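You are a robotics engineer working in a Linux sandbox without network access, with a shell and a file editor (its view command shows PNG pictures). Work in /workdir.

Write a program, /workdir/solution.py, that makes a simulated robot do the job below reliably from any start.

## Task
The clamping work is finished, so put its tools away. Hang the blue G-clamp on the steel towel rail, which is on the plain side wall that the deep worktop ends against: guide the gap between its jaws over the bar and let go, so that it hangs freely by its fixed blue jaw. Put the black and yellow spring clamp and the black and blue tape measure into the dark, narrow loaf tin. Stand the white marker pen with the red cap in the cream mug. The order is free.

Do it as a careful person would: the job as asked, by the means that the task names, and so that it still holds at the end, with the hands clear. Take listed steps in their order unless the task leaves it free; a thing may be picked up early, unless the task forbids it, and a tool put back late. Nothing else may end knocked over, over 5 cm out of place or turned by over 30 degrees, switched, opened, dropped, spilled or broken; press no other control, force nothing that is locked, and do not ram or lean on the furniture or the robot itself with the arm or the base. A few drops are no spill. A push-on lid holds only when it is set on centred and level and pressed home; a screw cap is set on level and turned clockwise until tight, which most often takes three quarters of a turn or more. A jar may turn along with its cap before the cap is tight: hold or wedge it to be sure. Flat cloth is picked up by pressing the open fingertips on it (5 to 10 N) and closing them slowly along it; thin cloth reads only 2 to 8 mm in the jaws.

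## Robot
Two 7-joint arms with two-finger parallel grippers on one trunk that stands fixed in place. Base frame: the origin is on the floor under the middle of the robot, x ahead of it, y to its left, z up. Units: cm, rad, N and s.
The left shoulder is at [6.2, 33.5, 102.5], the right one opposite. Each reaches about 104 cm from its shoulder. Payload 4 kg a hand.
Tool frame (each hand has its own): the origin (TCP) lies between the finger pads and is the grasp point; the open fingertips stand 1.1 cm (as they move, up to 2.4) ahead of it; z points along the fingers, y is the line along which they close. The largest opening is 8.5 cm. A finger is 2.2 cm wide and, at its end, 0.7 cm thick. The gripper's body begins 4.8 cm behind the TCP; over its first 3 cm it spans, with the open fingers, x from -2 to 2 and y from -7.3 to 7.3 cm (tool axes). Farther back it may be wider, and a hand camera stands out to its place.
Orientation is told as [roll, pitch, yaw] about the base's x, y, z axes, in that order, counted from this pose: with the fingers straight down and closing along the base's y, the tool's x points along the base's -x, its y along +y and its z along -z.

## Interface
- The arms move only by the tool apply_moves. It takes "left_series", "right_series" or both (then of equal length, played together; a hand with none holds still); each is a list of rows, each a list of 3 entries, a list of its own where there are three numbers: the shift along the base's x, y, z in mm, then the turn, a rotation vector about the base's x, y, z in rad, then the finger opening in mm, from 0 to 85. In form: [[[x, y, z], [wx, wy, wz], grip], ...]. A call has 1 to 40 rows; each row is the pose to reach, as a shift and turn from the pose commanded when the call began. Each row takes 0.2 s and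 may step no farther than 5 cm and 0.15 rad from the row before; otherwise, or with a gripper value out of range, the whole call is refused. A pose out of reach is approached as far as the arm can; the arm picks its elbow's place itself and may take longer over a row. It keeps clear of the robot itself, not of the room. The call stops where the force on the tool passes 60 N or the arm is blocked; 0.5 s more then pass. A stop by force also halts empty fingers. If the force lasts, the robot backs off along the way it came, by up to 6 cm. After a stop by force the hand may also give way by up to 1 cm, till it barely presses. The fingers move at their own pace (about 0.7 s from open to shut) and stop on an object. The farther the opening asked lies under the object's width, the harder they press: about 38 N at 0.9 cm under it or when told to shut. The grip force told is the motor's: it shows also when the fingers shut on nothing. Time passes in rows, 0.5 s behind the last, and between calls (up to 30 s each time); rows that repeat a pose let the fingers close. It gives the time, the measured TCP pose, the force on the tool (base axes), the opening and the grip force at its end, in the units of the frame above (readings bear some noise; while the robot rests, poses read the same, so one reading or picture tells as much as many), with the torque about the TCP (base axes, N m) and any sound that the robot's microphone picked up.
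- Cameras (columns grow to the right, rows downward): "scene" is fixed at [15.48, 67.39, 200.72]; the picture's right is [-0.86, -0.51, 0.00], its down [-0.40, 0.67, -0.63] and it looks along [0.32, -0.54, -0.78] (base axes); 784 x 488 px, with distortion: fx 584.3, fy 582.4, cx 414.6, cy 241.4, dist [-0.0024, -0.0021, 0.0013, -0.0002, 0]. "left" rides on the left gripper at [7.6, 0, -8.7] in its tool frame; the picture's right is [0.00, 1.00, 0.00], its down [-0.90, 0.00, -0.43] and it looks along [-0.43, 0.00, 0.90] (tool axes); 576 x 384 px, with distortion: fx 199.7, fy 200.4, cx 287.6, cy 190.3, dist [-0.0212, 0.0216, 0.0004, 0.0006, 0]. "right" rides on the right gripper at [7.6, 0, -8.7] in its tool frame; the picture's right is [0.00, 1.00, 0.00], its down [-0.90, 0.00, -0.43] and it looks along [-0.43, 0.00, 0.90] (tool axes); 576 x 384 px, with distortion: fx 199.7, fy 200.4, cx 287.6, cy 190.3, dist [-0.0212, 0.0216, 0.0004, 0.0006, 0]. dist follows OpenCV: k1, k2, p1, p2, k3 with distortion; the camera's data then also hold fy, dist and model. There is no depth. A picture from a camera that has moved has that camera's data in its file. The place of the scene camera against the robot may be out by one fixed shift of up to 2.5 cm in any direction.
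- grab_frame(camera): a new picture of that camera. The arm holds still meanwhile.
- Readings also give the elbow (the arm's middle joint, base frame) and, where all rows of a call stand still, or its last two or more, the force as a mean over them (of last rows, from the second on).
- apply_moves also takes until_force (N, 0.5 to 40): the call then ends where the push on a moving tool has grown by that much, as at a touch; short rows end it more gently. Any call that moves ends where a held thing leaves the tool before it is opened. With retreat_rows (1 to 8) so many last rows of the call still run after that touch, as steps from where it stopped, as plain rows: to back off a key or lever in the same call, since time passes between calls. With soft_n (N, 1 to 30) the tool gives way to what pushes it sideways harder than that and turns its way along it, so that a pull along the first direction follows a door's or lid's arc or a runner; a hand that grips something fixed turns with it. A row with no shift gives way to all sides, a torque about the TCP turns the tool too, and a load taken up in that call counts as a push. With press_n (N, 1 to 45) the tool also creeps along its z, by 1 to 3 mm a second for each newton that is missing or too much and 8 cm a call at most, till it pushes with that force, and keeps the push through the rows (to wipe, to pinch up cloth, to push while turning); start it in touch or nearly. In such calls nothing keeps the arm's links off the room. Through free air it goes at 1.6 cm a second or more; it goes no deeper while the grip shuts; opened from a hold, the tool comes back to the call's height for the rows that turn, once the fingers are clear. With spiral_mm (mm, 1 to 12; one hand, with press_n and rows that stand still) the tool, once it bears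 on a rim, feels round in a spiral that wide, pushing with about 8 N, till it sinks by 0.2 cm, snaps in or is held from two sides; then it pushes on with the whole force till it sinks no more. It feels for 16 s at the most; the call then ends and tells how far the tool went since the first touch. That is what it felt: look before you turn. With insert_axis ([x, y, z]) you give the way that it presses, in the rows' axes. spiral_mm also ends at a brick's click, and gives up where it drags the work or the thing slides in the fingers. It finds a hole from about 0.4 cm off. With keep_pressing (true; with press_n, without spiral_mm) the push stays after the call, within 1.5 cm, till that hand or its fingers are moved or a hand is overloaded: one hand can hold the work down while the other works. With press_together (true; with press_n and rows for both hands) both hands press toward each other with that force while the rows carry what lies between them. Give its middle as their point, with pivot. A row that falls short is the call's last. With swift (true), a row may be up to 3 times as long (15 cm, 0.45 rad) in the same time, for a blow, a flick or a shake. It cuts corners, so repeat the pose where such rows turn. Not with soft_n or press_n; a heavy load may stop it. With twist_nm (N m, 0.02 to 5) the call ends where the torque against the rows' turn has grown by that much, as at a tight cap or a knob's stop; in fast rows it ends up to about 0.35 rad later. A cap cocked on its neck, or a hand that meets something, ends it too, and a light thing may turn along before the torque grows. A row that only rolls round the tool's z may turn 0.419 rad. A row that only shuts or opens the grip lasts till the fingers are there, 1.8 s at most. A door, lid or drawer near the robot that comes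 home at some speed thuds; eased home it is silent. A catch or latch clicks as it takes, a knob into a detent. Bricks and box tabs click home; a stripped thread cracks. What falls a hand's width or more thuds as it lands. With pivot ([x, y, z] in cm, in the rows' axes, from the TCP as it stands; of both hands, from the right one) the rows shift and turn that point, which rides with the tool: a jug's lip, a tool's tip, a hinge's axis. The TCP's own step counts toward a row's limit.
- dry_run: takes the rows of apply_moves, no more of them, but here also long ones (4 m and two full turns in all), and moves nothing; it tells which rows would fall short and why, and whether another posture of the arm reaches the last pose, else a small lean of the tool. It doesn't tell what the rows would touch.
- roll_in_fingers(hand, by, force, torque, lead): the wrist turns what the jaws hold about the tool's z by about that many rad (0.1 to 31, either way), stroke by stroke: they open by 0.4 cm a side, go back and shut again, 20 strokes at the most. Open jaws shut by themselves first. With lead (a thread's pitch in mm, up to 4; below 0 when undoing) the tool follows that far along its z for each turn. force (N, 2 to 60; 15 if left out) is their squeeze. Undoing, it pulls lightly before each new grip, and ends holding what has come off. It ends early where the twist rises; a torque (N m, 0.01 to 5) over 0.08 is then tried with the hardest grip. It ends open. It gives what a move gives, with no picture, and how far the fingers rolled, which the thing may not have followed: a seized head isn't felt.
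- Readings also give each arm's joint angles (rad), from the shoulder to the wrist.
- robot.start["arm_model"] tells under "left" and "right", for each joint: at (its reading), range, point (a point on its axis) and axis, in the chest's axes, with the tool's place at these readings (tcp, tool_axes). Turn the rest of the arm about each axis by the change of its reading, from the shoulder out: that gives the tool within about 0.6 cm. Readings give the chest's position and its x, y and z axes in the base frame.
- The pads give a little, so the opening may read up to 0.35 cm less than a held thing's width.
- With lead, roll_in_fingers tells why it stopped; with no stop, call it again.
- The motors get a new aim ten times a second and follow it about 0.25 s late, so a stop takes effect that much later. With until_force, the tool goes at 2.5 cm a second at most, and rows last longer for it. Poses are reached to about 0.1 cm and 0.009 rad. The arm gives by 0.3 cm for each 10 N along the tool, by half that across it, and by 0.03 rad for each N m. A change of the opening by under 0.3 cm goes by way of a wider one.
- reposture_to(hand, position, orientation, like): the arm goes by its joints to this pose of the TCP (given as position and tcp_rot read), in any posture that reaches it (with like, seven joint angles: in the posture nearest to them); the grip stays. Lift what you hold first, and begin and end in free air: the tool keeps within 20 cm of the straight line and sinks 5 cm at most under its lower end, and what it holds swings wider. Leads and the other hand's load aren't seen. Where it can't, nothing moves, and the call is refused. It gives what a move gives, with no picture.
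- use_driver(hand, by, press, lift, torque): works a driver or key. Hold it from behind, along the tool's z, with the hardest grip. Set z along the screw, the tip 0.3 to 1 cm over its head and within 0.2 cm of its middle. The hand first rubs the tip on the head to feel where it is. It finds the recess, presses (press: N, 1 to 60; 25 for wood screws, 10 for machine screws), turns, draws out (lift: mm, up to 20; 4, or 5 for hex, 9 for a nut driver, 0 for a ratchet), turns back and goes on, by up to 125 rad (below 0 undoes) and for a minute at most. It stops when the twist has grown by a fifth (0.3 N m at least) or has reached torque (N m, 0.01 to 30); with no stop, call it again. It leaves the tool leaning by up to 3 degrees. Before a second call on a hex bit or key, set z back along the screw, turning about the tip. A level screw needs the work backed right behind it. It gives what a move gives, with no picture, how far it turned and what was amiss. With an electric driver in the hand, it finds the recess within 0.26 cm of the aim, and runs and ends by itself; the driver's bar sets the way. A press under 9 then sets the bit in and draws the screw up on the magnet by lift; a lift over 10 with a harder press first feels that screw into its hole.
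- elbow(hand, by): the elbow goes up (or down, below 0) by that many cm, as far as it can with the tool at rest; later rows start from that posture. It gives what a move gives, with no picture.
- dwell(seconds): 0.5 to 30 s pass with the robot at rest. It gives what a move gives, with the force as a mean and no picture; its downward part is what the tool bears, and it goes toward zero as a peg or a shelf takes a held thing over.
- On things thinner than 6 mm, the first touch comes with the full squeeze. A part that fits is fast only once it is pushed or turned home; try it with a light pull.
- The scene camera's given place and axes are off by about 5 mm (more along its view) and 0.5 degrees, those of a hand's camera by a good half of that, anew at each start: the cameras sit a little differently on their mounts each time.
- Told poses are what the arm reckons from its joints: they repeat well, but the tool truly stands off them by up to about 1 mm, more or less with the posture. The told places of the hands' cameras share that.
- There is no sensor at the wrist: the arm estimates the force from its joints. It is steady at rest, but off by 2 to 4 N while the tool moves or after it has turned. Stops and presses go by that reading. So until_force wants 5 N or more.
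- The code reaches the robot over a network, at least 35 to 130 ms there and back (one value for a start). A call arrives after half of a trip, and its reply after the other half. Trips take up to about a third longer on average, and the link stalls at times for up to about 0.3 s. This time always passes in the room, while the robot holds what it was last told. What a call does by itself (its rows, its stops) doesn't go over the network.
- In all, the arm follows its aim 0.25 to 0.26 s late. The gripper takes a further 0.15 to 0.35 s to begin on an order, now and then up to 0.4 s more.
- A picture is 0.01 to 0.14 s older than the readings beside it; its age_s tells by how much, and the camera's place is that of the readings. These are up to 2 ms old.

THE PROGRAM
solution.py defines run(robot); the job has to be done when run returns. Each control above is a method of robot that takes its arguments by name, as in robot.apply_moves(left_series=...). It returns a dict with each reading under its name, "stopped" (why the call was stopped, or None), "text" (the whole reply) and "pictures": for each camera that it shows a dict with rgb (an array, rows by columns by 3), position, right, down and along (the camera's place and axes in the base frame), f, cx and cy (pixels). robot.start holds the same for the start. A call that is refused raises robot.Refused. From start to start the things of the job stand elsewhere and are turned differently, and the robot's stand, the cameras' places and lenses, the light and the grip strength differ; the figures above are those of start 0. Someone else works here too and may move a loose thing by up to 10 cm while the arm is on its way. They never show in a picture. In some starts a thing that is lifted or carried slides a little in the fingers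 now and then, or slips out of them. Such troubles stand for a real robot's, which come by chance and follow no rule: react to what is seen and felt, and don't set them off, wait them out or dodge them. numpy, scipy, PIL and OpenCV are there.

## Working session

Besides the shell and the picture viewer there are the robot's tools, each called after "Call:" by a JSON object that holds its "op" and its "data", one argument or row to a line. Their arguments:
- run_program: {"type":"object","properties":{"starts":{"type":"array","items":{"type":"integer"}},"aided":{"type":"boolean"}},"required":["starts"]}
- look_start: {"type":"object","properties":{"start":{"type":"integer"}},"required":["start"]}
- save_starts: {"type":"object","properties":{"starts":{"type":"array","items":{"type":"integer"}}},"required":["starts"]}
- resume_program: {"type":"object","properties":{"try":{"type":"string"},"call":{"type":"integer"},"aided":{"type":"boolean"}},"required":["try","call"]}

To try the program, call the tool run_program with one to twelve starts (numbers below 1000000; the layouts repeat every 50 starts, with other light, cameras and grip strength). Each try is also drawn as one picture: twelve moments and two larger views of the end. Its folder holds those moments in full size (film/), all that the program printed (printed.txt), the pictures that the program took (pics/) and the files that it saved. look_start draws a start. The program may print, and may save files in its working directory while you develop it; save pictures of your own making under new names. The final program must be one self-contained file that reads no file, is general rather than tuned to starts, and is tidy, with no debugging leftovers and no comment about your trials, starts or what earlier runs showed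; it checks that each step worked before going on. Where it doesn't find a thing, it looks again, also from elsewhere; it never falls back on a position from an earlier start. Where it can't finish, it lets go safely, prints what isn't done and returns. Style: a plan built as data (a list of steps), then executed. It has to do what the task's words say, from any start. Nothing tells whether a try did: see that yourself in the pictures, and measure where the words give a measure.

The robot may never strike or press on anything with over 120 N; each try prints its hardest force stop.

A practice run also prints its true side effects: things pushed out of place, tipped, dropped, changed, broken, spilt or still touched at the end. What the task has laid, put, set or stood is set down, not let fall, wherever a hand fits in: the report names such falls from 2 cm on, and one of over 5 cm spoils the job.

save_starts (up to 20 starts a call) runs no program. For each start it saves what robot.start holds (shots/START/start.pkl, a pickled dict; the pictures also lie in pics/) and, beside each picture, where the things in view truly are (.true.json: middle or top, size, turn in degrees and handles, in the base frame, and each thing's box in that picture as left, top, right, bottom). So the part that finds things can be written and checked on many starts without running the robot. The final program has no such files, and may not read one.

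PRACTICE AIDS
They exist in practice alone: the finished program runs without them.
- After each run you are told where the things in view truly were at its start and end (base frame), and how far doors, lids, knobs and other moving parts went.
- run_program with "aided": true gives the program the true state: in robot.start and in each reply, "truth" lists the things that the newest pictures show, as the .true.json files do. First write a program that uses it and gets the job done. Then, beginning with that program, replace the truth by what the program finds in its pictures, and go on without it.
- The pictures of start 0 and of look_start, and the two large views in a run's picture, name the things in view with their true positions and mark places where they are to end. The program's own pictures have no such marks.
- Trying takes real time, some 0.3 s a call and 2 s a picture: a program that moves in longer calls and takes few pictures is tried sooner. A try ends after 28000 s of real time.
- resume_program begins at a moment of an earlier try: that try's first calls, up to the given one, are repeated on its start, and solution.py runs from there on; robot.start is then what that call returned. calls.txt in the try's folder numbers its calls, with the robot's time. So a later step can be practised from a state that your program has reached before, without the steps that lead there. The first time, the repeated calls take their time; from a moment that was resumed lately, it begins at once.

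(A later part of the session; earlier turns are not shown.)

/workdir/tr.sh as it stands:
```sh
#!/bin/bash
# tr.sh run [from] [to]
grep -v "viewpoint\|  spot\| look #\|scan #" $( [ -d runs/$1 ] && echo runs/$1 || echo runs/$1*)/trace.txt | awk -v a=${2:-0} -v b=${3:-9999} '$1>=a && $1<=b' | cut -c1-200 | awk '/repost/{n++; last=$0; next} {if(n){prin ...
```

```bash
cd /workdir && cat src/i_eyes.py src/f_rig.py; cat dev_hooks.py
```

```text
# ------------------------------------------------------------ keeping watch

SEEK_ORDER = [G_CLAMP, MUG, SPRING_CLAMP, TAPE, TIN, MARKER]
WITHIN_REACH = np.array([(x, y) for x in (15, 45, 75, 105) for y in range(-105, 106, 30)
                         if 15 < np.hypot(x - 6, abs(y) - 33) < 100], float)
SURE = 0.45
NEAREST_LOOK = {TIN: 23.0}


class Eyes:
    """Brings the scene and the loads up to date from pictures."""

    def __init__(self, rig, scene):
        self.rig, self.scene = rig, scene
        self.rail_views = []

    def others(self, name):
        held = [(SHAPES[load.name], self.rig.held(hand)) for hand, load in self.rig.loads.items() if load.name != name]
        return self.scene.others(name) + held

    def expected(self, name, picture):
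        """How well a picture bears out the pose in which a thing is thought to rest."""
        pose = self.scene.poses[name]
        return close_patch(picture, SHAPES[name], pose, self.others(name)).judge(pose)

    def spot(self, name, picture, reach=13):
        """The best match for a resting thing at or near the place where it is thought to be."""
        shape, pose, others = SHAPES[name], self.scene.poses[name], self.others(name)
        there = settle(shape, picture, pose, others)
        near = seek(shape, picture, [pose[:2, 3]], reach, others)
        return near if near.rank > there.rank + 0.05 else there

    def scan(self, picture, places):
        """Seeks the things that are missing around the places, and fits them again among their neighbours."""
        held = [load.name for load in self.rig.loads.values()]
        missing = [name for name in SEEK_ORDER if name not in self.scene.poses and name not in held]
        for name in missing * 2:
            if name in self.scene.poses:
                sighting = settle(SHAPES[name], picture, self.scene.poses[name], self.others(name))
            else:
                sighting = seek(SHAPES[name], picture, places, 16, self.others(name))
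            if sighting.merit > SURE:
                self.scene.move(name, sighting.pose)

    def refresh(self, picture, reach=50):
        """Fixes the loose things that a hand's camera sees whole and from above, and tells their names.

        A poorer view counts only where it shows that a thing has been moved.
        """
        fixed = []
        for name in [name for name in SEEK_ORDER if name in self.scene.poses and name not in self.scene.homes]:
            pose = self.scene.poses[name]
            line = picture.eye - carry(pose, SHAPES[name].centre[None])[0]
            if NEAREST_LOOK.get(name, 0) < np.linalg.norm(line) < reach:
                sighting = self.spot(name, picture)
                if sighting.visible > 0.85 and sighting.merit > SURE and unit(line)[2] > 0.74:
                    self.scene.move(name, sighting.pose)
                    self.scene.doubted.discard(name)
                    fixed.append(name)
                elif (sighting.merit > SURE and displacement(SHAPES[name], pose, sighting.pose) > 3
                      and sighting.rank > self.expected(name, picture).rank + 0.25):
                    self.scene.move(name, sighting.pose)
                    self.scene.doubted.add(name)
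        return fixed

    def confirm(self, name, pictures, tolerance):
        """Whether a resting thing is where it is thought to be; None if no picture shows that place well."""
        pose = self.scene.poses[name]
        views = [(self.expected(name, picture), picture) for picture in pictures
                 if np.linalg.norm(picture.eye - pose[:3, 3]) > NEAREST_LOOK.get(name, 0)]
        expected, picture = max(views, key=lambda view: view[0].visible, default=(Sighting(), None))
        if expected.visible < 0.55:
            return None
        sighting = self.spot(name, picture)
        offset = (sighting.pose - pose)[:3, 3]
        across = np.linalg.norm(np.cross(offset, unit(picture.eye - pose[:3, 3])))
        stays = max(across, np.linalg.norm(offset) / 2.5) < tolerance or sighting.rank < expected.rank + 0.1
        return bool(stays and sighting.match > 0.3)

    def fit_load(self, hand, pictures):
        """Finds how a held thing sits in the fingers. It can slide and turn between the pads; a heavy one can also twist them."""
        load, tool = self.rig.loads[hand], self.rig.tool(hand)
        shape, believed = SHAPES[load.name], self.rig.held(hand)
        pads = tool @ shift(0, 0, fingertip(self.rig.opening(hand)) - 0.8)
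        turns, freedoms = turn(Y, np.radians([0, -15, 15, -35, 35, -60, 60, -90, 90])), [0, 2, 4]
        if shape.weight > HEAVY:
            turns, freedoms = np.concatenate([turns, turn(X, np.radians([-20, 20, -45, 45, -80, 80]))]), [0, 2, 4, 3, 5]
        seeds = pads @ turns @ inverse(pads) @ believed
        patches = [close_patch(picture, shape, seeds[:3], self.others(load.name)) for picture in pictures]

        def score(pose):
            slip, angle = apart(inverse(pads) @ pose @ inverse(believed) @ pads, np.eye(4))
            return sum(patch.fit(pose) for patch in patches) - shape.radius * (0.08 * slip ** 2 + 0.5 * angle ** 2)

        pose = max((polish(score, seed, pads, freedoms[:4]) for seed in seeds), key=score)
        pose = polish(score, pose, pads, freedoms, step=0.4)
        if score(pose) > score(believed) + 0.1 * shape.radius:
            load.pose = inverse(tool) @ pose

    def add_rail_view(self, picture, afresh):
        """Fits the rail to this and the earlier views, and tells whether this one bears it out."""
        views = self.rail_views + [RailView(picture)]
        results = [fit_rail(views, self.scene.rail)] if self.scene.rail is not None else []
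        if afresh:
            joints = [self.rig.arms[hand].chain(self.rig.joints(hand))[0] for hand in HANDS]
            results.append(find_rail(views, np.vstack(joints + [pose[:3, 3] for pose in self.scene.poses.values()])))
        pose, supports = max(results, key=lambda result: sum(result[1]))
        if supports[-1] > SURE:
            near = [view for view in views if np.linalg.norm(view.picture.eye - pose[:3, 3]) < 75]
            self.rail_views = near[-4:] if len(near) > 1 else views
            self.scene.set_rail(pose)
        return supports[-1] > SURE

    def at_home(self, name, home, picture):
        """Whether a picture shows the thing at home; if so, its pose there is noted."""
        self.refresh(picture)
        shape, others = SHAPES[name], self.others(name)
        if home == TIN:
            sighting = seek(shape, picture, [self.scene.poses[TIN][:2, 3]], 10, others, WORKTOP + TIN_FLOOR)
            inside = sighting.pose is not None and SHAPES[TIN].parts[0].box.at(self.scene.poses[TIN]).distance(sighting.pose[:3, 3]) < 0
        else:
            seeds = self.scene.settled_poses(name, home)
            patch = close_patch(picture, shape, seeds, others)
            seed = max(seeds, key=patch.fit)
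            patch = close_patch(picture, shape, seed, others)
            sighting = patch.judge(polish(lambda pose: patch.fit(pose) - 0.2 * displacement(shape, seed, pose) ** 2,
                                          seed, seed, list(range(6)), step=0.4))
            inside = displacement(shape, seed, sighting.pose) < 4
        if not (inside and sighting.merit > 0.25):
            return False
        self.scene.poses[name], self.scene.homes[name] = sighting.pose, home
        return True


# ------------------------------------------------------ working the robot

@dataclass
class Load:
    """A thing in a hand, and its pose in the tool's frame."""
    name: str
    pose: np.ndarray


class Dropped(Setback):
    def __init__(self, name, pose):
        super().__init__(f"the {name} left the fingers")
        self.name, self.pose = name, pose


class Rig:
    """The robot's controls and readings, in poses and centimetres."""

    def __init__(self, robot):
        self.robot, self.readings = robot, dict(robot.start)
        chest = np.array(robot.start["chest position"], float)
        self.arms = {hand: Arm(robot.start["arm_model"][hand], chest) for hand in HANDS}
        self.grips = {hand: WIDE_OPEN for hand in HANDS}
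        self.loads = {}
        self.scene_shift = np.zeros(3)

    def tool(self, hand):
        pose = shift(self.readings[f"{hand}_position"])
        pose[:3, :3] = Rotation.from_euler("xyz", self.readings[f"{hand}_tcp_rot"]).as_matrix()
        return pose @ FINGERS_DOWN

    def joints(self, hand):
        return np.array(self.readings[f"{hand}_joint angles"], float)

    def opening(self, hand):
        return float(np.clip(self.readings[f"{hand}_gripper_width"], 0, WIDE_OPEN))

    def force(self, hand):
        return np.array(self.readings[f"{hand}_ft_force"], float)

    def held(self, hand):
        return self.tool(hand) @ self.loads[hand].pose

    def burden(self, hand):
        """Balls around a hand and what it holds, in the tool's frame."""
        load = self.loads.get(hand)
        held = [carry_balls(load.pose, SHAPES[load.name].balls)] if load else []
        return np.vstack([hand_balls(self.opening(hand))] + held)

    def cluster(self, hand):
        """The room that an arm takes up, with its hand and load."""
        return Cluster(np.vstack([self.arms[hand].balls(self.joints(hand)), carry_balls(self.tool(hand), self.burden(hand))]))

    def look(self, camera, masking_loads=False):
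        """A new picture, in which the robot, and if wished what it holds, is marked as blocking the view."""
        data = dict(self.robot.grab_frame(camera=camera)["pictures"][camera])
        if camera == "scene":
            data["position"] = data["position"] + self.scene_shift
        balls = [self.arms[hand].balls(self.joints(hand)) for hand in HANDS]
        balls += [carry_balls(self.tool(hand), hand_outline(self.opening(hand))) for hand in HANDS]
        if masking_loads:
            balls += [carry_balls(self.held(hand), SHAPES[load.name].balls + [0, 0, 0, 0.7]) for hand, load in self.loads.items()]
        return Picture(data, np.vstack(balls))

    def _call(self, control, **arguments):
        """Uses a control and tells whether it was stopped; notices a load that is gone."""
        try:
            reply = getattr(self.robot, control)(**arguments)
        except self.robot.Refused as refusal:
            raise Refusal(f"the robot refused a move ({refusal})") from refusal
        self.readings.update(reply)
        if reply["stopped"] and self.loads:
            self.readings.update(self.robot.dwell(seconds=0.8))
        for hand, load in list(self.loads.items()):
            if self.opening(hand) < 0.6:
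                pose = self.held(hand)
                del self.loads[hand]
                raise Dropped(load.name, pose)
        return bool(reply["stopped"])

    def set_grip(self, hand, opening):
        if opening != self.grips[hand]:
            self.grips[hand] = opening
            self._call("apply_moves", **{f"{hand}_series": [[[0, 0, 0], [0, 0, 0], 10 * opening]] * 2})

    def slide(self, hand, poses, step=2.0, touch=None):
        """Moves in straight lines through the poses and tells whether a touch of so many newtons ended it."""
        start = self.tool(hand)
        way = np.concatenate([between(a, b, step, 0.08) for a, b in zip([start, *poses], poses)])
        offsets, vectors = twist(start, way)
        rows = [[(10 * offset).tolist(), vector.tolist(), 10 * self.grips[hand]] for offset, vector in zip(offsets, vectors)]
        stopped = self._call("apply_moves", **{f"{hand}_series": rows}, **({"until_force": touch} if touch else {}))
        if not (stopped and touch):
            self._expect(hand, poses[-1])
        return stopped

    def swing(self, hand, postures, end):
        """Goes by the joints through the postures, in pieces short enough to keep to the checked way."""
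        arm, way = self.arms[hand], []
        for a, b in zip(postures, postures[1:]):
            distance = apart(*arm.chain(np.array([a, b]))[2])[0]
            way += list(np.linspace(a, b, 2 + int(max(abs(b - a).max() / 1.0, distance / 30)))[1:])
        while way:
            origin, posture = self.tool(hand), self.joints(hand)
            pose = arm.chain(way[0])[2] if way[1:] else end
            try:
                if self._reposture(hand, pose, way[0]):
                    self._reposture(hand, origin, posture)
                    raise Setback(f"the {hand} arm was stopped on its way and went back")
            except Refusal:
                if abs(way[0] - posture).max() > 0.15:
                    way.insert(0, (posture + way[0]) / 2)
                    continue
                self.slide(hand, [pose])
            self._expect(hand, pose)
            del way[0]

    def _reposture(self, hand, pose, posture):
        m = pose @ FINGERS_DOWN
        angles = [np.arctan2(m[2, 1], m[2, 2]), np.arctan2(-m[2, 0], np.hypot(m[0, 0], m[1, 0])), yaw_of(m)]
        return self._call("reposture_to", hand=hand, position=pose[:3, 3].tolist(),
                          orientation=[float(angle) for angle in angles], like=posture.tolist())

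    def _expect(self, hand, pose):
        distance, angle = apart(self.tool(hand), pose)
        if distance > 1.2 or angle > 0.1:
            raise Setback(f"the {hand} hand ended {distance:.1f} cm and {angle:.2f} rad off its aim")


# ===== development hooks (not part of the final program) =====
import pickle as _pickle, time as _time, functools as _ft
np.set_printoptions(precision=2, suppress=True, linewidth=200)
_D = dict(n=0, log=open("trace.txt", "w"), recs=[], job=None)
def _say(*a):
    t = _D["job"].rig.readings.get("time_s", 0) if _D["job"] else 0
    print("%6.1f" % t, "%3d" % _time.process_time(), *a, file=_D["log"], flush=True)
def _ps(P):
    return "None" if P is None else "(%.1f %.1f %.1f y%d)" % (*P[:3, 3], np.degrees(yaw_of(P)))
def _ss(s):
    return "%s m%.2f v%.2f o%.2f" % (_ps(s.pose), s.match, s.visible, s.outline)
def _hook(cls, name, after=None, before=None):
    f = getattr(cls, name)
    @_ft.wraps(f)
    def g(self, *a, **k):
        if before: before(self, *a, **k)
        r = f(self, *a, **k)
        if after: after(self, r, *a, **k)
        return r
    setattr(cls, name, g)
def _state(job):
    return dict(poses=dict(job.scene.poses), homes=dict(job.scene.homes), rail=job.scene.rail, shift=job.rig.scene_shift.copy(),
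                loads={h: (l.name, l.pose.copy()) for h, l in job.rig.loads.items()},
                readings={k: v for k, v in job.rig.readings.items() if k not in ("pictures", "arm_model", "text")})
def _dump():
    _pickle.dump(_D["recs"], open("recs.pkl", "wb"))
def _looked(rig, picture, camera, **k):
    if _D["recs"]: _D["recs"][-1]["after"] = _state(_D["job"])
    picture.tag = "#%d%s" % (len(_D["recs"]), camera[0])
    _D["recs"].append(dict(camera=camera, before=_state(_D["job"]), options=k, truth=_D.get("truth")))
    _say("look", picture.tag, picture.eye.round(0)); _dump()
class _Spy:
    def __init__(s, robot): s._r = robot
    def __getattr__(s, n): return getattr(s._r, n)
    def reposture_to(s, **k):
        try: return s._r.reposture_to(**k)
        except s._r.Refused:
            rig = _D["job"].rig; _say("REFUSED", k["hand"], "from", rig.joints(k["hand"]).tolist(), "to", np.round(k["like"], 2).tolist(), "other", rig.joints(other(k["hand"])).tolist()); raise
    def grab_frame(s, **k):
        r = s._r.grab_frame(**k); _D["truth"] = r.get("truth"); return r
_hook(Job, "__init__", before=lambda s, robot: None, after=lambda s, r, robot: (_D.update(job=s), _pickle.dump({k: v for k, v in robot.start.items() if k != "pictures"}, open("start.pkl", "wb"))))
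_hook(Rig, "look", _looked)
def _called(rig, r, control, **k):
    h = k.get("hand") or ("left" if "left_series" in k else "right")
    _say("  ", control[:6], h[0], _ps(rig.tool(h)), "w%.2f/%d" % (rig.opening(h), rig.readings[h + "_gripper_force"]), "F", rig.force(h).round(0), (rig.readings.get("stopped") or "")[:90],
         rig.readings.get("sound") or rig.readings.get("sounds") or "")
_hook(Rig, "_call", _called)
_hook(Eyes, "spot", lambda e, r, name, p, *a: _say("   spot", p.tag, name, _ss(r), "d%.2f" % (displacement(SHAPES[name], e.scene.poses[name], r.pose))))
_hook(Eyes, "scan", lambda e, r, p, pl: _say("   scan", p.tag, *[n[:2] + _ps(P) for n, P in e.scene.poses.items()]))
_hook(Eyes, "confirm", lambda e, r, name, ps, t: _say("   confirm", *[p.tag for p in ps], name, r))
def _hold(G):
    g = inverse(G); return "at%s z%s y%s" % ((g[:3, 3] + 1.5 * g[:3, 2]).round(1), g[:3, 2].round(2), g[:3, 1].round(2))
_hook(Eyes, "fit_load", lambda e, r, h, ps: _say("   fit_load", *[p.tag for p in ps], "d%.2f" % displacement(SHAPES[e.rig.loads[h].name], _D["was"], e.rig.loads[h].pose), _hold(e.rig.loads[h].pose)), before=lambda e, h, ps: _D.update(was=e.rig.loads[h].pose))
_hook(Eyes, "add_rail_view", lambda e, r, p, afresh: _say("   rail", p.tag, r, _ps(e.scene.rail), max(_D.pop("sups", [[0]]), key=sum)))
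_hook(Eyes, "at_home", lambda e, r, n, h, p: _say("   at_home", p.tag, n, r, _ps(e.scene.poses.get(n)), _D.get("judged")))
_hook(Patch, "judge", lambda s, r, pose: _D.update(judged=_ss(r)))
_fr = fit_rail
def fit_rail(views, pose):
    r = _fr(views, pose); _D.setdefault("sups", []).append(np.round(r[1], 2)); return r
def _st(s):
    return "None" if not s else "%s c%.1f lean%d w%.1f" % (s.hand, s.cost, np.degrees(np.arccos(np.clip(-s.keys[min(3, len(s.keys) - 1)][2, 2], -1, 1))), s.width)
_hook(Planner, "pick", lambda p, r, n, *a: _say("PICK", n, _st(r[0]), _hold(r[1])))
_hook(Planner, "place", lambda p, r, h, home, *a: _say("PLACE", home, _st(r), _ps(r.keys[3] @ p.rig.loads[h].pose) if r else ""))
_hook(Planner, "handover", lambda p, r, *a: _say("HANDOVER", _hold(r[2]) if r else None))
_hook(Planner, "viewpoint", lambda p, r, h, *a, **k: _say("   viewpoint", h, _st(r)))
_hook(Job, "carry_out", before=lambda j, step: _say("=====", step.title), after=lambda j, r, step: _say("=====", r))
_print = print
def print(*a, **k):
    _print(*a, **k)
    if "file" not in k: _say("!!!!!", *a)
_run = run
def run(robot):
    try:
        _run(_Spy(robot))
    finally:
        if _D["recs"]: _D["recs"][-1]["after"] = _state(_D["job"])
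        _dump()
        _print("sim time %.0f" % _D["job"].rig.readings["time_s"], "pictures", len(_D["recs"]))
```

```bash
cd /workdir && ./tr.sh 020_start29 | awk '/===== hang/{f=1} f' | head -90
```

```text
 76.0 26 ===== hang the G-clamp on the towel rail
 76.0 33 PICK G-clamp left c6.4 lean12 w7.7 at[ 0.2 1. -0.7] z[-0.21 -0. -0.98] y[-0. 1. 0.]
 94.1 33 repost l (53.8 -16.7 103.7 y-102) w8.50/0 F [-0. 1. 0.] x4
 98.3 34 mv l (53.9 -15.6 96.6 y-100) w8.50/0 F [-2. -0. -1.] 
 98.3 34 confirm #10l G-clamp True
 101.9 34 mv l (53.9 -16.6 91.7 y-101) w8.50/0 F [2. 1. 1.] 
 104.2 34 mv l (53.8 -16.7 91.7 y-101) w7.68/25 F [ 2. -0. 1.] 
 106.7 34 mv l (53.8 -16.6 94.7 y-101) w7.68/25 F [ 3. 0. -6.] 
 108.4 34 mv l (53.8 -16.5 103.6 y-101) w7.60/24 F [ 2. -1. -6.] 
 108.4 35 fit_load #11l d0.81 at[ 0. 1. -0.4] z[-0.21 0.11 -0.97] y[0.01 0.99 0.11]
 108.4 35 PLACE towel rail None 
 108.4 37 HANDOVER at[6.4 3.4 0. ] z[-1. 0. 0.] y[ 0. 0. -1.]
 135.2 38 repost r (62.8 -18.5 135.5 y8) w8.50/0 F [-3. 2. 4.] x7
 135.2 39 fit_load #12l #13r d0.79 at[ 0.2 1.1 -0.5] z[-0.18 0.15 -0.97] y[-0.02 0.99 0.15]
 138.1 39 mv r (62.8 -18.5 135.5 y8) w3.52/0 F [-4. 1. 4.] 
 138.9 39 mv r (62.5 -19.1 135.2 y5) w3.55/0 F [ 1. -0. -1.] 
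 142.9 39 mv r (68.2 -18.7 129.6 y5) w3.52/0 F [-1. 1. 2.] 
 144.4 39 mv r (68.2 -18.7 129.6 y5) w1.47/25 F [-2. 1. 2.] 
 146.5 39 mv l (71.8 -17.3 122.5 y19) w8.50/0 F [-0. 0. 1.] 
 148.3 39 mv l (69.2 -9.7 122.7 y18) w8.50/0 F [-0. -0. -0.] 
 161.3 39 repost l (30.9 32.9 130.6 y-91) w8.50/0 F [2. 1. 2.] x4
 161.3 39 fit_load #14r d2.44 at[6.3 2.7 0. ] z[-0.99 0.16 -0.03] y[ 0.03 -0. -1. ]
 161.3 39 PLACE towel rail right c4.7 lean5 w1.5 (15.9 -63.0 102.8 y92)
 161.3 39 HANDOVER None
 173.1 40 repost r (15.2 -49.4 111.4 y92) w1.47/25 F [ 2. -2. 0.] x4
 173.1 41 fit_load #15l #16r d8.34 at[ 6.6 2.3 -0. ] z[-0.96 -0.28 -0.07] y[ 0.05 0.08 -1. ]
 173.1 41 PLACE towel rail None 
 173.1 41 !!!!! hang the G-clamp on the towel rail: the right hand has no way to the towel rail any more
 173.1 42 fit_load #17r d0.00 at[ 6.6 2.3 -0. ] z[-0.96 -0.28 -0.07] y[ 0.05 0.08 -1. ]
 173.1 42 PLACE towel rail None 
 173.1 43 HANDOVER at[-0.7 1. 1.9] z[0. 0. 1.] y[-0. 1. 0.]
 187.4 44 repost l (50.6 -7.8 120.4 y-83) w8.50/0 F [ 2. -2. -0.] x5
 187.4 45 fit_load #18l #19r d7.31 at[7.3 4.4 0. ] z[-0.72 -0.69 -0.06] y[ 0.08 -0. -1. ]
 187.4 45 !!!!! hang the G-clamp on the towel rail: the G-clamp has shifted in the fingers
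 192.9 45 repost l (30.9 32.9 130.6 y-91) w8.50/0 F [1. 0. 0.] x2
 192.9 45 fit_load #20r d1.52 at[7. 3.9 0. ] z[-0.75 -0.66 0.03] y[ 0.11 -0.17 -0.98]
 192.9 47 PLACE towel rail right c4.5 lean27 w1.4 (24.8 -60.5 102.9 y-87)
 192.9 47 HANDOVER None
 202.6 48 repost r (38.0 -38.6 126.2 y96) w1.15/26 F [ 2. -2. -4.] x2
 206.0 48 !!!!! hang the G-clamp on the towel rail: the G-clamp left the fingers
 208.1 49 mv r (24.6 -47.8 116.5 y79) w8.50/0 F [ 1. -4. -2.] 
 266.9 65 repost r (30.3 -64.8 122.7 y89) w8.50/0 F [ 2. -3. -2.] x17
 266.9 65 !!!!! hang the G-clamp on the towel rail: the G-clamp was not found
 266.9 65 ===== False
 266.9 65 ===== set down what is held
 266.9 65 ===== True
 266.9 65 ===== take the hands clear
 275.6 65 repost r (31.0 -32.9 130.6 y91) w8.50/0 F [ 1. -1. -0.] x4
 275.6 65 ===== True
 275.6 65 ===== hang the G-clamp on the towel rail
 335.3 93 repost r (29.0 -55.8 109.0 y-36) w8.50/0 F [ 0. 0. -1.] x14
 335.3 93 !!!!! hang the G-clamp on the towel rail: the G-clamp was not found
 335.3 93 ===== False
 335.3 93 ===== set down what is held
 335.3 93 ===== True
 335.3 93 ===== take the hands clear
 352.1 93 repost r (31.0 -32.9 130.6 y91) w8.50/0 F [ 0. -1. -0.] x6
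 352.1 93 ===== True
 352.1 93 ===== hang the G-clamp on the towel rail
 395.6 112 repost r (32.5 -63.2 123.3 y-51) w8.50/0 F [ 1. -4. -1.] x11
 395.6 113 !!!!! hang the G-clamp on the towel rail: the G-clamp was not found
 395.6 113 ===== False
 395.6 113 ===== set down what is held
 395.6 113 ===== True
 395.6 113 ===== take the hands clear
 410.3 113 repost r (31.0 -32.8 130.6 y91) w8.50/0 F [ 0. -1. 0.] x5
 410.3 113 ===== True
 410.3 113 !!!!! Not done: hang the G-clamp on the towel rail
```

```bash
cd /workdir && ./tr.sh 020_start2 | awk '/===== hang/{f=1} f' | head -130
```

```text
 51.5 15 ===== hang the G-clamp on the towel rail
 51.5 19 PICK G-clamp right c9.0 lean33 w2.3 at[-3.6 -0.2 0.4] z[-0. 0.59 -0.81] y[1. 0. 0.]
 69.1 19 repost r (85.2 -23.5 104.7 y-35) w8.50/0 F [-6. 4. 5.] x4
 71.6 20 mv r (85.2 -23.5 104.7 y-35) w4.32/0 F [-8. 4. 4.] 
 75.4 20 mv r (83.1 -21.9 97.0 y-32) w4.32/0 F [ 1. -2. 1.] 
 75.4 20 confirm #10r G-clamp True
 78.9 20 mv r (85.3 -23.4 92.7 y-32) w4.32/0 F [-1. 1. -1.] 
 81.0 20 mv r (85.3 -23.4 92.7 y-32) w2.23/21 F [-2. 1. -2.] 
 85.2 20 mv r (85.0 -24.0 105.9 y-53) w2.23/21 F [ 3. 0. -9.] 
 87.2 20 mv r (85.0 -24.1 115.0 y-53) w2.23/21 F [ 4. -1. -8.] 
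 87.2 21 fit_load #11r d0.24 at[-3.6 -0.4 0.4] z[ 0. 0.59 -0.81] y[ 1. -0. 0.]
 87.2 21 PLACE towel rail None 
 87.2 22 HANDOVER at[ 7.4 2.7 -0. ] z[ 0.31 -0.95 -0. ] y[-0. 0. -1.]
 95.0 23 repost r (79.5 -28.5 112.9 y170) w2.20/21 F [ 10. 0. -12.] x2
 95.0 23 REFUSED right from [-0.623, 0.749, -0.592, 1.389, -1.279, 0.696, -1.487] to [-0.59, 0.94, -0.67, 1.56, -1.75, 0.98, -2.3] other [-0.038, -0.251, -0.016, 1.251, -0.012, 1.847, 1.613]
 110.1 23 repost l (74.4 -9.4 124.0 y-70) w8.50/0 F [3. 7. 1.] x5
 110.1 23 fit_load #12l #13r d2.11 at[-3.6 -0.5 0.4] z[-0.03 0.3 -0.95] y[ 1. -0.01 -0.03]
 112.8 23 mv l (74.4 -9.4 124.0 y-69) w3.56/0 F [4. 6. 1.] 
 115.1 23 mv l (70.5 -10.8 123.8 y-4) w3.56/0 F [ 0. 1. -1.] 
 118.9 23 mv l (74.8 -17.6 124.6 y-2) w3.56/0 F [-1. 1. -0.] 
 120.3 23 mv l (74.8 -17.6 124.6 y-2) w1.44/21 F [ 0. 1. -0.] 
 121.6 23 mv r (75.8 -20.0 113.1 y143) w4.28/0 F [13. 2. -8.] 
 123.4 23 mv r (70.9 -26.2 111.7 y142) w4.28/0 F [13. 2. -8.] 
 137.7 23 repost r (30.9 -32.9 130.6 y91) w4.28/0 F [ 0. 1. -2.] x4
 137.7 24 fit_load #14l d8.36 at[8.2 3.1 0. ] z[ 0.69 -0.72 0.03] y[ 0.03 -0.02 -1. ]
 137.7 24 PLACE towel rail None 
 137.7 25 HANDOVER at[-0.3 1. -1.8] z[ 0.21 0. -0.98] y[-0. 1. 0.]
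 141.2 25 mv r (30.9 -32.9 130.6 y91) w8.50/0 F [ 0. 1. -3.] 
 141.2 25 REFUSED left from [0.396, 0.744, -0.094, 1.211, -2.208, 0.674, -0.674] to [0.2, 0.8, 0.0, 1.31, -2.26, 1.22, -0.66] other [-0.009, -0.248, -0.003, 1.25, -0.003, 1.852, 1.604]
 154.1 26 repost r (73.0 -18.6 114.6 y110) w8.50/0 F [-0. -1. -0.] x5
 154.1 26 REFUSED right from [0.524, 0.36, 0.353, 1.934, -0.023, -0.473, 2.204] to [0.6, 0.7, 0.41, 2.04, 0.11, -1.46, 2.4] other [0.199, 0.799, 0.002, 1.307, -2.26, 1.218, -0.656]
 156.3 26 repost r (73.8 -13.1 115.3 y102) w8.50/0 F [-1. -2. 2.] x1
 156.3 26 REFUSED right from [0.581, 0.536, 0.4, 1.988, 0.037, -0.97, 2.292] to [0.6, 0.7, 0.41, 2.04, 0.11, -1.46, 2.4] other [0.199, 0.799, 0.002, 1.307, -2.26, 1.218, -0.656]
 159.4 26 repost r (70.0 -6.8 115.6 y85) w8.50/0 F [ 1. -2. 0.] x2
 159.4 26 fit_load #15l #16r d2.04 at[ 8.2 3.8 -0. ] z[ 0.78 -0.62 0.05] y[ 0.03 -0.04 -1. ]
 161.3 26 mv r (69.8 -6.3 115.6 y92) w8.50/0 F [ 1. 1. -1.] 
 165.1 26 mv r (76.5 -2.6 117.8 y92) w8.50/0 F [-3. -1. 1.] 
 166.9 26 mv r (76.5 -2.6 117.8 y93) w7.63/22 F [-2. -2. 2.] 
 168.3 26 mv l (75.9 -4.0 126.2 y-40) w3.49/0 F [ 0. -1. 2.] 
 170.2 26 mv l (72.3 2.6 123.6 y-40) w3.49/0 F [-0. -0. -0.] 
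 178.9 26 repost l (31.0 32.8 130.6 y-91) w3.49/0 F [-3. -3. 1.] x3
 178.9 27 fit_load #17r d0.50 at[-0.4 1. -1.9] z[ 0.19 -0.03 -0.98] y[ 0.04 1. -0.02]
 178.9 29 PLACE towel rail right c6.4 lean80 w7.6 (17.9 -65.8 103.5 y-36)
 187.7 29 repost r (48.4 -52.4 124.3 y-116) w7.56/20 F [ 2. -0. -3.] x2
 187.7 29 REFUSED right from [0.349, 0.087, 1.592, 2.166, 1.478, -1.445, 2.265] to [0.22, -0.16, 2.28, 2.36, 2.16, -1.67, 2.25] other [0.017, -0.25, 0.009, 1.25, 0.007, 1.852, 1.592]
 192.8 29 repost r (18.2 -54.9 107.1 y117) w7.56/21 F [-2. -0. -4.] x3
 192.8 30 fit_load #18l #19r d0.79 at[ 0. 0.9 -1.9] z[ 0.19 -0.12 -0.97] y[ 0.02 0.99 -0.12]
 192.8 30 PLACE towel rail right c5.4 lean91 w7.6 (19.1 -65.7 103.2 y-55)
 203.4 30 repost r (19.4 -54.9 107.3 y86) w7.56/20 F [-0. -0. -5.] x3
 203.4 31 fit_load #20l #21r d0.00 at[ 0. 0.9 -1.9] z[ 0.19 -0.12 -0.97] y[ 0.02 0.99 -0.12]
 203.4 31 PLACE towel rail right c3.3 lean91 w7.6 (19.1 -65.7 103.2 y-55)
 206.5 31 mv r (19.4 -58.2 106.6 y85) w7.56/20 F [ 1. -2. -4.] 
 209.9 31 mv r (19.4 -65.0 104.8 y85) w7.56/20 F [-3. 2. -6.] 
 213.9 31 mv r (19.4 -64.8 103.3 y84) w7.56/20 F [ 1. -0. -3.] 
 215.3 31 mv r (19.4 -64.9 103.3 y84) w8.50/0 F [3. 0. 1.] 
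 218.3 31 mv r (14.4 -54.9 107.2 y87) w8.50/0 F [ 2. -0. -1.] 
 218.3 31 !!!!! hang the G-clamp on the towel rail: the pictures do not show the G-clamp at the towel rail
 221.9 33 mv l (30.9 32.9 130.6 y-91) w8.50/0 F [-5. -3. 3.] 
 254.0 47 repost r (16.3 -63.3 119.3 y-30) w8.50/0 F [ 0. -1. -4.] x7
 258.9 50 mv r (14.1 -61.8 120.0 y-39) w8.50/0 F [ 2. 1. -3.] 
 258.9 52 !!!!! hang the G-clamp on the towel rail: no grasp of the G-clamp leads to the towel rail
 262.8 52 repost r (12.6 -63.1 114.4 y-55) w8.50/0 F [ 0. 3. -2.] x1
 262.8 56 PICK G-clamp right c9.4 lean36 w7.7 at[ 0. 1. -0.3] z[ 0.59 0. -0.81] y[-0. 1. 0.]
 273.9 57 repost r (28.3 -65.0 103.8 y83) w8.50/0 F [ 1. -1. -2.] x3
 273.9 58 !!!!! hang the G-clamp on the towel rail: no grasp of the G-clamp leads to the towel rail
 273.9 58 !!!!! hang the G-clamp on the towel rail: no grasp of the G-clamp leads to the towel rail
 292.0 64 repost r (10.6 -67.4 118.1 y-87) w8.50/0 F [ 0. 0. -3.] x5
 292.0 68 PICK G-clamp right c9.6 lean24 w7.7 at[-0.5 1. -0.5] z[ 0.41 0. -0.91] y[-0. 1. 0.]
 313.8 71 repost r (23.7 -64.6 114.6 y-14) w8.50/0 F [-0. 1. -1.] x6
 313.8 75 PICK G-clamp right c15.8 lean24 w2.2 at[ 1.5 3.7 -0.9] z[-0.41 -0. 0.91] y[-0. 1. 0.]
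 327.4 75 repost r (10.0 -66.6 104.9 y-161) w8.50/0 F [ 8. -1. -5.] x4
 327.4 79 PICK G-clamp right c14.3 lean41 w2.3 at[-3.6 0.5 -0.5] z[ 0. -0.59 0.81] y[-1. -0. 0.]
```

```bash
cd /workdir && awk '$1>=213 && $1<=260' runs/020_start2/trace.txt | cut -c1-170 | head -70; cat runs/020_start2/printed.txt | tail -20
```

```text
 213.9  31    apply_ r (19.4 -64.8 103.3 y84) w7.56/20 F [ 1. -0. -3.]  
 215.3  31    apply_ r (19.4 -64.9 103.3 y84) w8.50/0 F [3. 0. 1.]  
 218.3  31    apply_ r (14.4 -54.9 107.2 y87) w8.50/0 F [ 2. -0. -1.]  
 218.3  31 !!!!! hang the G-clamp on the towel rail: the pictures do not show the G-clamp at the towel rail
 218.3  31 look #22s [115.  71. 172.]
 218.3  33    scan #22s mu(87.2 50.6 90.0 y-7) sp(75.8 -0.1 91.2 y-90) ta(76.5 17.3 93.3 y47) lo(89.3 10.0 90.0 y89) ma(76.7 46.9 90.9 y-120)
 221.9  33    apply_ l (30.9 32.9 130.6 y-91) w8.50/0 F [-5. -3.  3.]  
 221.9  33    viewpoint left left c3.2 lean51 w8.5
 221.9  40    viewpoint right right c2.5 lean20 w8.5
 236.4  47    repost r (16.6 -51.5 109.0 y93) w8.50/0 F [ 2.  0. -1.]  
 239.4  47    repost r (38.8 -46.0 113.9 y-121) w8.50/0 F [ 7. -2. -1.]  
 242.6  47    repost r (47.6 -61.3 115.7 y-154) w8.50/0 F [ 3.  0. -5.]  
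 245.7  47    repost r (47.2 -66.9 123.7 y158) w8.50/0 F [ 4.  2. -3.]  
 248.9  47    repost r (38.6 -59.2 125.0 y92) w8.50/0 F [ 2.  2. -2.]  
 251.4  47    repost r (20.8 -64.2 116.8 y23) w8.50/0 F [-1.  2. -2.]  
 254.0  47    repost r (16.3 -63.3 119.3 y-30) w8.50/0 F [ 0. -1. -4.]  
 254.0  47 look #23r [ 20. -66. 130.]
 254.0  50    scan #23r mu(87.2 50.6 90.0 y-7) sp(75.8 -0.1 91.2 y-90) ta(76.5 17.3 93.3 y47) lo(89.3 10.0 90.0 y89) ma(76.7 46.9 90.9 y-120)
 254.0  50    viewpoint left left c4.0 lean56 w8.5
 254.0  50    viewpoint right right c2.1 lean16 w8.5
 258.9  50    apply_ r (14.1 -61.8 120.0 y-39) w8.50/0 F [ 2.  1. -3.]  
 258.9  50 look #24r [ 17. -66. 130.]
 258.9  52    scan #24r mu(87.2 50.6 90.0 y-7) sp(75.8 -0.1 91.2 y-90) ta(76.5 17.3 93.3 y47) lo(89.3 10.0 90.0 y89) ma(76.7 46.9 90.9 y-120) G-(20.2 -72.1 91.0 y61)
 258.9  52    spot #24r G-clamp (20.2 -72.1 91.0 y61) m0.48 v1.00 o0.22 d0.03
 258.9  52 !!!!! hang the G-clamp on the towel rail: no grasp of the G-clamp leads to the towel rail
 258.9  52    viewpoint left None
 258.9  52    viewpoint right right c2.1 lean10 w8.5
    self.locate(name)
    ~~~~~~~~~~~^^^^^^
  File "solution.py", line 1896, in locate
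    if name in self.scene.poses and self.eyes.spot(name, picture).match < SURE:
                                    ~~~~~~~~~~~~~~^^^^^^^^^^^^^^^
  File "solution.py", line 2172, in g
    if after: after(self, r, *a, **k)
              ~~~~~^^^^^^^^^^^^^^^^^^
  File "solution.py", line 2202, in <lambda>
    _hook(Eyes, "spot", lambda e, r, name, p, *a: _say("   spot", p.tag, name, _ss(r), "d%.2f" % (displacement(SHAPES[name], e.scene.poses[name], r.pose))))
                                                                                                  ~~~~~~~~~~~~^^^^^^^^^^^^^^^^^^^^^^^^^^^^^^^^^^^^^^^^^^^
  File "solution.py", line 447, in displacement
    return min(np.linalg.norm(carry(each, shape.corners) - carry(start, shape.corners), axis=1).max() for each in ends)
  File "solution.py", line 447, in <genexpr>
    return min(np.linalg.norm(carry(each, shape.corners) - carry(start, shape.corners), axis=1).max() for each in ends)
                              ~~~~~^^^^^^^^^^^^^^^^^^^^^
  File "solution.py", line 104, in carry
    return points @ np.swapaxes(pose[..., :3, :3], -1, -2) + pose[..., None, :3, 3]
                                ~~~~^^^^^^^^^^^^^
TypeError: 'NoneType' object is not subscriptable
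```

```bash
cd /workdir && cat src/d_vision.py; cat ov.py
```

```text
# ------------------------------------------------------------------- vision

COLOUR_WEIGHTS = {"blue": 1.0, "yellow": 1.0, "red": 1.0, "red-dot": 1.0, "cream": 1.0,
                  "dark": 0.6, "hollow": 0.6, "shaded": 0.5, "steel": 0.4, "white": 0.3}


class Picture:
    """A camera picture as hue and lightness, with the distance at which the robot blocks each pixel."""

    def __init__(self, data, robot_balls):
        self.eye = np.array(data["position"], float)
        self.axes = np.array([data["right"], data["down"], data["along"]], float).T
        self.focal = np.array([data["f"], data.get("fy", data["f"])])
        self.centre = np.array([data["cx"], data["cy"]])
        self.lens = data.get("dist", np.zeros(5))
        logs = np.log(cv2.GaussianBlur(np.asarray(data["rgb"], np.float32), (0, 0), 0.7) + 6)
        self.light = logs.mean(axis=2)
        hue = logs[..., :2] - logs[..., 1:]
        hue -= np.median(hue[self.light > np.median(self.light)], axis=0)
        self.cover = self._cover(robot_balls)
        self.layers = np.dstack([hue, self.light, self.cover])

    def _cover(self, balls):
        rows, columns = self.light.shape
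        rays = self.rays(np.dstack(np.meshgrid(np.arange(1.5, columns, 4), np.arange(1.5, rows, 4))))
        cover = np.full(rays.shape[:2], 999, np.float32)
        for centre, radius in zip(balls[:, :3] - self.eye, balls[:, 3]):
            distance = np.linalg.norm(centre)
            if distance > radius + 2:
                hit = rays @ centre > np.sqrt(distance ** 2 - radius ** 2)
                cover[hit] = np.minimum(cover[hit], distance - radius)
        return cv2.resize(cover, (columns, rows), interpolation=cv2.INTER_NEAREST)

    def rays(self, pixels):
        plane = (pixels - self.centre) / self.focal
        return unit(plane @ self.axes[:, :2].T + self.axes[:, 2])

    def pixels(self, points):
        local = ((points - self.eye) @ self.axes).astype(np.float32)
        depth = np.maximum(local[..., 2], 1e-3)
        x, y = np.clip(local[..., 0] / depth, -3, 3), np.clip(local[..., 1] / depth, -3, 3)
        k1, k2, p1, p2, k3 = map(float, self.lens)
        r = np.minimum(x * x + y * y, 3.5)
        scale = 1 + r * (k1 + r * (k2 + r * k3))
        u = (x * scale + 2 * p1 * x * y + p2 * (r + 2 * x * x)) * float(self.focal[0]) + float(self.centre[0])
        v = (y * scale + 2 * p2 * x * y + p1 * (r + 2 * y * y)) * float(self.focal[1]) + float(self.centre[1])
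        return np.where(local[..., 2] > 1, u, np.float32(-9)), v

    def sample(self, layers, points):
        """The layers' values where a grid of points appears; zero outside the picture."""
        return cv2.remap(layers, *self.pixels(points), cv2.INTER_LINEAR)


def colour_maps(reddish, yellowish, light, glint, sparkle):
    """How surely each pixel shows each colour, from 0 to 1.

    light is relative to the wider surroundings and glint to the nearest ones; sparkle is fine contrast.
    """
    blue = ramp(-yellowish - 0.5 * reddish, 0.10, 0.30)
    yellow = ramp(yellowish - np.maximum(reddish - 0.2, 0), 0.20, 0.50)
    red = ramp(reddish - 0.7 * np.maximum(yellowish, 0), 0.15, 0.50)
    cream = ramp(yellowish, 0.03, 0.11) * ramp(reddish - 0.4 * yellowish, 0.14, 0.06)
    plain = 1 - np.maximum(np.maximum(blue, yellow), red)
    dark = plain * ramp(light, -0.35, -0.85)
    return {"blue": blue, "yellow": yellow, "red": red, "red-dot": red, "cream": cream,
            "shaded": cream * ramp(light, -0.15, -0.5), "dark": dark, "hollow": dark,
            "white": plain * ramp(glint, 0.0, 0.08), "steel": plain * ramp(sparkle, 0.015, 0.06)}


@dataclass
class Sighting:
    """match: how well the visible share of the thing has its colours; outline: how well its edges fit."""
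    pose: np.ndarray = None
    match: float = 0.0
    visible: float = 0.0
    outline: float = 0.0

    @property
    def merit(self):
        return self.match * self.visible + min(self.match, 0.15) * (1 - self.visible)

    @property
    def rank(self):
        return self.merit + self.outline


class Patch:
    """The part of a picture that falls on a square plane, made ready to compare with one shape."""

    def __init__(self, picture, shape, plane, half, scale, others):
        self.shape, self.plane, self.scale, self.middle = shape, plane, scale, int(half * scale)
        self.to_plane = inverse(plane)
        self.eye = carry(self.to_plane, picture.eye[None])[0]
        self.offsets = np.arange(-self.middle, self.middle + 1) / scale
        points = plane[:3, 3] + self.offsets[None, :, None] * plane[:3, 0] + self.offsets[:, None, None] * plane[:3, 1]
        reddish, yellowish, light, cover = np.moveaxis(picture.sample(picture.layers, points), -1, 0)
        free = cover > np.linalg.norm(points - picture.eye, axis=-1) + 3
        light = np.where(free, light - np.percentile(light[free], 75), 0) if free.any() else 0 * light
        maps = colour_maps(reddish, yellowish, light, light - self._blur(light, 1.2),
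                           self._blur(abs(light - self._blur(light, 0.4)), 0.25))
        shown = np.dstack([maps[colour] for colour in shape.colours]).astype(np.float32)
        telling = np.array([COLOUR_WEIGHTS[colour] == 1 for colour in shape.colours])
        self.known = free[..., None] | (telling & (shown > 0.5))
        for neighbour, pose in others:
            outline = cv2.dilate(self.draw(pose, neighbour).max(axis=2), np.ones((3, 3))) > 0
            nearer = np.linalg.norm(pose[:3, 3] - picture.eye) < np.linalg.norm(plane[:3, 3] - picture.eye) + 4
            if nearer and not (neighbour.walls and neighbour.parts[0].box.at(pose).distance(plane[:3, 3]) < 0):
                self.known[outline] &= telling & (shown[outline] > 0.5)
            self.known[outline] &= [colour.replace("hollow", "dark") not in neighbour.colours for colour in shape.colours]
        self.shown = np.where(self.known, shown, 0).astype(np.float32)
        self.weights = np.array([COLOUR_WEIGHTS[colour] for colour in shape.colours], np.float32)
        by_light = [colour in ("dark", "hollow") for colour in shape.colours]
        relief = (np.where(by_light, -3 * light[..., None], self.shown) * self.known).astype(np.float32)
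        relief -= self._blur(relief, 0.6) / np.maximum(self._blur(self.known.astype(np.float32), 0.6), 1e-3)
        self.gain = (self.known * self.weights * (self.shown - 0.5 + relief)).astype(np.float32)

    def _blur(self, layers, width):
        return cv2.GaussianBlur(layers, (0, 0), width * self.scale).reshape(layers.shape)

    def draw(self, pose, shape=None):
        """One layer for each of the shape's colours, set where the camera would see it."""
        shape, local = shape or self.shape, self.to_plane @ pose
        rays = carry(local, shape.corners) - self.eye
        reach = abs(self.eye[2]) / np.maximum(-np.sign(self.eye[2]) * rays[:, 2], 0.5)
        spots = (((self.eye[:2] + rays[:, :2] * reach[:, None]) * self.scale + self.middle) * 16).astype(np.int32)
        canvas = np.zeros((len(self.offsets), len(self.offsets), len(shape.colours)), np.float32)
        for i in np.argsort(-np.linalg.norm(carry(local, shape.middles) - self.eye, axis=1)):
            hull = cv2.convexHull(spots[shape.spans[i]:shape.spans[i + 1]])
            cv2.fillConvexPoly(canvas, hull, shape.paints[i], shift=4)
        return canvas

    def fit(self, pose):
        """Area by which the picture bears a pose out."""
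        return float(np.vdot(self.draw(pose), self.gain)) / self.scale ** 2

    def _ring(self, canvas):
        layer = canvas[..., self.shape.colours.index(self.shape.key)]
        inner, outer = (cv2.dilate(layer, cv2.getStructuringElement(cv2.MORPH_ELLIPSE, (size, size)))
                        for size in (2 * int(width * self.scale) + 1 for width in (0.8, 2.8)))
        return outer - inner

    def judge(self, pose):
        """The sighting of the thing at a pose."""
        canvas, key = self.draw(pose), self.shape.colours.index(self.shape.key)
        visible = (canvas * self.known).sum(axis=(0, 1))
        matched = (canvas * self.shown).sum(axis=(0, 1)) / (visible + 0.1 * self.scale ** 2)
        ring = self._ring(canvas) * self.known[..., key]
        spill = (ring * self.shown[..., key]).sum() / (ring.sum() + 1)
        match = min(matched[key], np.average(matched, weights=self.weights * (visible > 0) + 1e-6)) - spill
        areas = canvas.sum(axis=(0, 1)) + 1
        return Sighting(pose, match, np.average(visible / areas, weights=self.weights),
                        np.vdot(canvas, self.gain) / (areas @ self.weights))

    def sweep(self, pose):
        """A rough match for the pose shifted to each pixel of the plane."""
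        canvas, key = self.draw(pose), self.shape.colours.index(self.shape.key)
        ring = self._ring(canvas)
        areas = canvas.sum(axis=(0, 1))
        weights = self.weights * (areas > 3 * self.scale ** 2)
        stencil = canvas / (areas + 1) * weights / (weights.sum() + 0.01)
        stencil[..., key] -= ring / (ring.sum() + 1)
        rows, columns = np.nonzero(stencil.any(axis=2))
        top, left = rows.min(initial=self.middle), columns.min(initial=self.middle)
        stencil = stencil[top:rows.max(initial=self.middle) + 1, left:columns.max(initial=self.middle) + 1]
        shown = np.where(self.known, self.shown, np.float32(0.25))
        return sum(cv2.filter2D(shown[..., i], -1, stencil[..., i], anchor=(int(self.middle - left), int(self.middle - top)))
                   for i in range(len(self.weights)))


def polish(score, pose, frame, freedoms, step=0.7, lever=6.0):
    """Climbs to the best pose nearby; freedoms index the frame's three shifts and three turns."""
    def moved(amounts):
        motion = np.zeros(6)
        motion[freedoms] = amounts
        change = shift(motion[:3])
        change[:3, :3] = cv2.Rodrigues(motion[3:] / lever)[0]
        return frame @ change @ inverse(frame) @ pose

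    best = np.zeros(len(freedoms))
    for size in (step, -step / 2):
        simplex = best + size * np.eye(len(best) + 1, len(best), -1)
        best = minimize(lambda amounts: -score(moved(amounts)), best, method="Nelder-Mead",
                        options={"initial_simplex": simplex, "xatol": 0.06, "fatol": np.inf}).x
    return moved(best)


def close_patch(picture, shape, poses, others):
    """A patch that faces the camera and takes in the thing at a pose, or at each of several."""
    places = carry(poses, shape.centre[None]).reshape(-1, 3)
    middle = places.mean(axis=0)
    half = shape.radius + 4 + np.linalg.norm(places - middle, axis=1).max()
    return Patch(picture, shape, facing(middle, middle - picture.eye, picture.axes[:, 0]), half, min(5.0, 100 / half), others)


def settle(shape, picture, pose, others):
    """Fits a thing that rests on a level surface near a given pose."""
    patch = close_patch(picture, shape, pose, others)
    return patch.judge(polish(patch.fit, pose, shift(pose[:3, 3]), [0, 1, 5]))


def guesses(shape, picture, place, reach, others, level):
    """Rough matches (score, pose) for a thing that rests within reach of a place."""
    plane = shift(place[0], place[1], level + carry(shape.rests[0], shape.centre[None])[0, 2])
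    patch = Patch(picture, shape, plane, reach + shape.radius + 3, min(2.5, 22 / shape.radius), others)
    if patch.shown[..., shape.colours.index(shape.key)].max() < 0.5:
        return
    yaws = np.radians(np.arange(0, 180 if shape.symmetric else 360, 12))
    poses = np.array([flat(place[0], place[1], yaw, level) @ rest for rest in shape.rests for yaw in yaws])
    scores = np.array([patch.sweep(pose) for pose in poses])
    xs, ys = np.meshgrid(patch.offsets, patch.offsets)
    scores[:, np.maximum(abs(xs), abs(ys)) > reach] = -9
    for _ in range(5):
        index, row, column = np.unravel_index(scores.argmax(), scores.shape)
        x, y = xs[row, column], ys[row, column]
        yield scores[index, row, column], shift(x, y, 0) @ poses[index]
        alike = apart(poses, poses[index])[1] < 0.7
        scores[alike[:, None, None] & (np.hypot(xs - x, ys - y) < shape.radius / 2)] = -9


def seek(shape, picture, places, reach, others, level=WORKTOP):
    """The best match for a thing that rests near one of the places, if anything there has its colour."""
    rough = sorted((guess for place in places for guess in guesses(shape, picture, place, reach, others, level)),
                   key=lambda guess: -guess[0])
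    sightings = [settle(shape, picture, pose, others) for score, pose in rough[:8] if score > rough[0][0] - 0.25]
    return max(sightings, key=lambda sighting: sighting.rank, default=Sighting())
from lib import *
import os
class Run:
    def __init__(s,r):
        s.dir=sorted(glob.glob(f'/workdir/runs/{r}') or glob.glob(f'/workdir/runs/{r}*'))[-1]; s.recs=pickle.load(open(s.dir+'/recs.pkl','rb')); s.start=pickle.load(open(s.dir+'/start.pkl','rb'))
        fs=sorted(f for f in os.listdir(s.dir+'/pics') if f.endswith('png') and not f.startswith('000'))
        fs.sort(key=lambda f:int(f.split('_')[0]))
        calls=[l.split() for l in open(s.dir+'/calls.txt')]
        by={}
        for f in fs: by.setdefault(int(f.split('_')[0]),[]).append(f)
        s.files=[]; k=0; keys=sorted(by)
        for rec in s.recs:
            while not (len(by[keys[k]])==1 and rec['camera'] in by[keys[k]][0] and s._near(by[keys[k]][0],rec)): k+=1
            s.files.append(s.dir+'/pics/'+by[keys[k]][0]); k+=1
    def _near(s,f,rec):
        if rec['camera']=='scene': return True
        c=json.load(open(s.dir+'/pics/'+f[:-4]+'.json')); return np.linalg.norm((toolpose(rec['before']['readings'],rec['camera'])@CAMERA_IN_TOOL)[:3,3]-c['position'])<1.5
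    def data(s,i):
        c=pic(s.files[i])
        return c
    def job(s,i,when='before'):
        st=s.recs[i][when]; me=s
        class R:
            Refused=RuntimeError; start=s.start; idx=i
            def grab_frame(r,camera): return {'pictures':{camera:me.data(r.idx)}}
        j=Job(R()); j.rig.readings.update(st['readings']); j.scene.poses=dict(st['poses']); j.scene.last_seen=dict(st['poses']); j.scene.spare_places=dict(st['poses']); j.scene.homes=dict(st['homes']); j.rig.scene_shift=st['shift']
        if st['rail'] is not None: j.scene.set_rail(st['rail'])
        j.rig.loads={h:Load(n,P.copy()) for h,(n,P) in st['loads'].items()}
        for h,l in j.rig.loads.items(): j.scene.spare_places.setdefault(l.name,None)
        return j
    def picture(s,j,i):
        j.rig.robot.idx=i; p=j.rig.look(s.recs[i]['camera'],**s.recs[i]['options']); p.tag=str(i); return p
    def draw(s,i,extra=(),k=1,plain=False):
        rec=s.recs[i]; c=s.data(i); items=[]
        if rec['camera']=='scene': c['position']=c['position']+rec['before']['shift']
        nxt=i
        while nxt+1<len(s.recs) and s.recs[nxt+1]['before']['readings']['time_s']==rec['before']['readings']['time_s'] and s.recs[nxt+1]['camera']!=rec['camera'] and nxt==i: nxt+=1
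        for st,col in ((rec['before'],(0,0,255)),(s.recs[nxt].get('after',rec['before']),(0,255,0))):
            if plain: break
            items+=[(n,P,col) for n,P in st['poses'].items()]
            items+=[(n,toolpose(rec['before']['readings'],h)@P,col) for h,(n,P) in st['loads'].items() if h in rec['before']['loads']]
        im=overlay(c,items+list(extra),k)
        R=rec.get('after',rec['before'])['rail']
        if R is not None and not plain:
            W=carry(R,RAIL_LINE); W=W[(W-c['position'])@c['along']>2]
            for u,v in np.clip(proj(c,W),-999,2999): cv2.circle(im,(int(u*k),int(v*k)),2,(0,255,255),-1)
        cv2.putText(im,'%d%s'%(i,rec['camera'][0]),(4,18),0,.6,(255,255,255),2); return cv2.resize(im,(576*k,384*k))
def sheet(ims,cols=3,out='view/o.png'):
    ims=list(ims); ims+=[0*ims[0]]*(-len(ims)%cols); cv2.imwrite(out,np.vstack([np.hstack(ims[i:i+cols]) for i in range(0,len(ims),cols)]))
if __name__=='__main__':
    r=Run(sys.argv[1]); ids=list(map(int,sys.argv[2:])); sheet([r.draw(i) for i in ids],3 if len(ids)>4 else 2)
```

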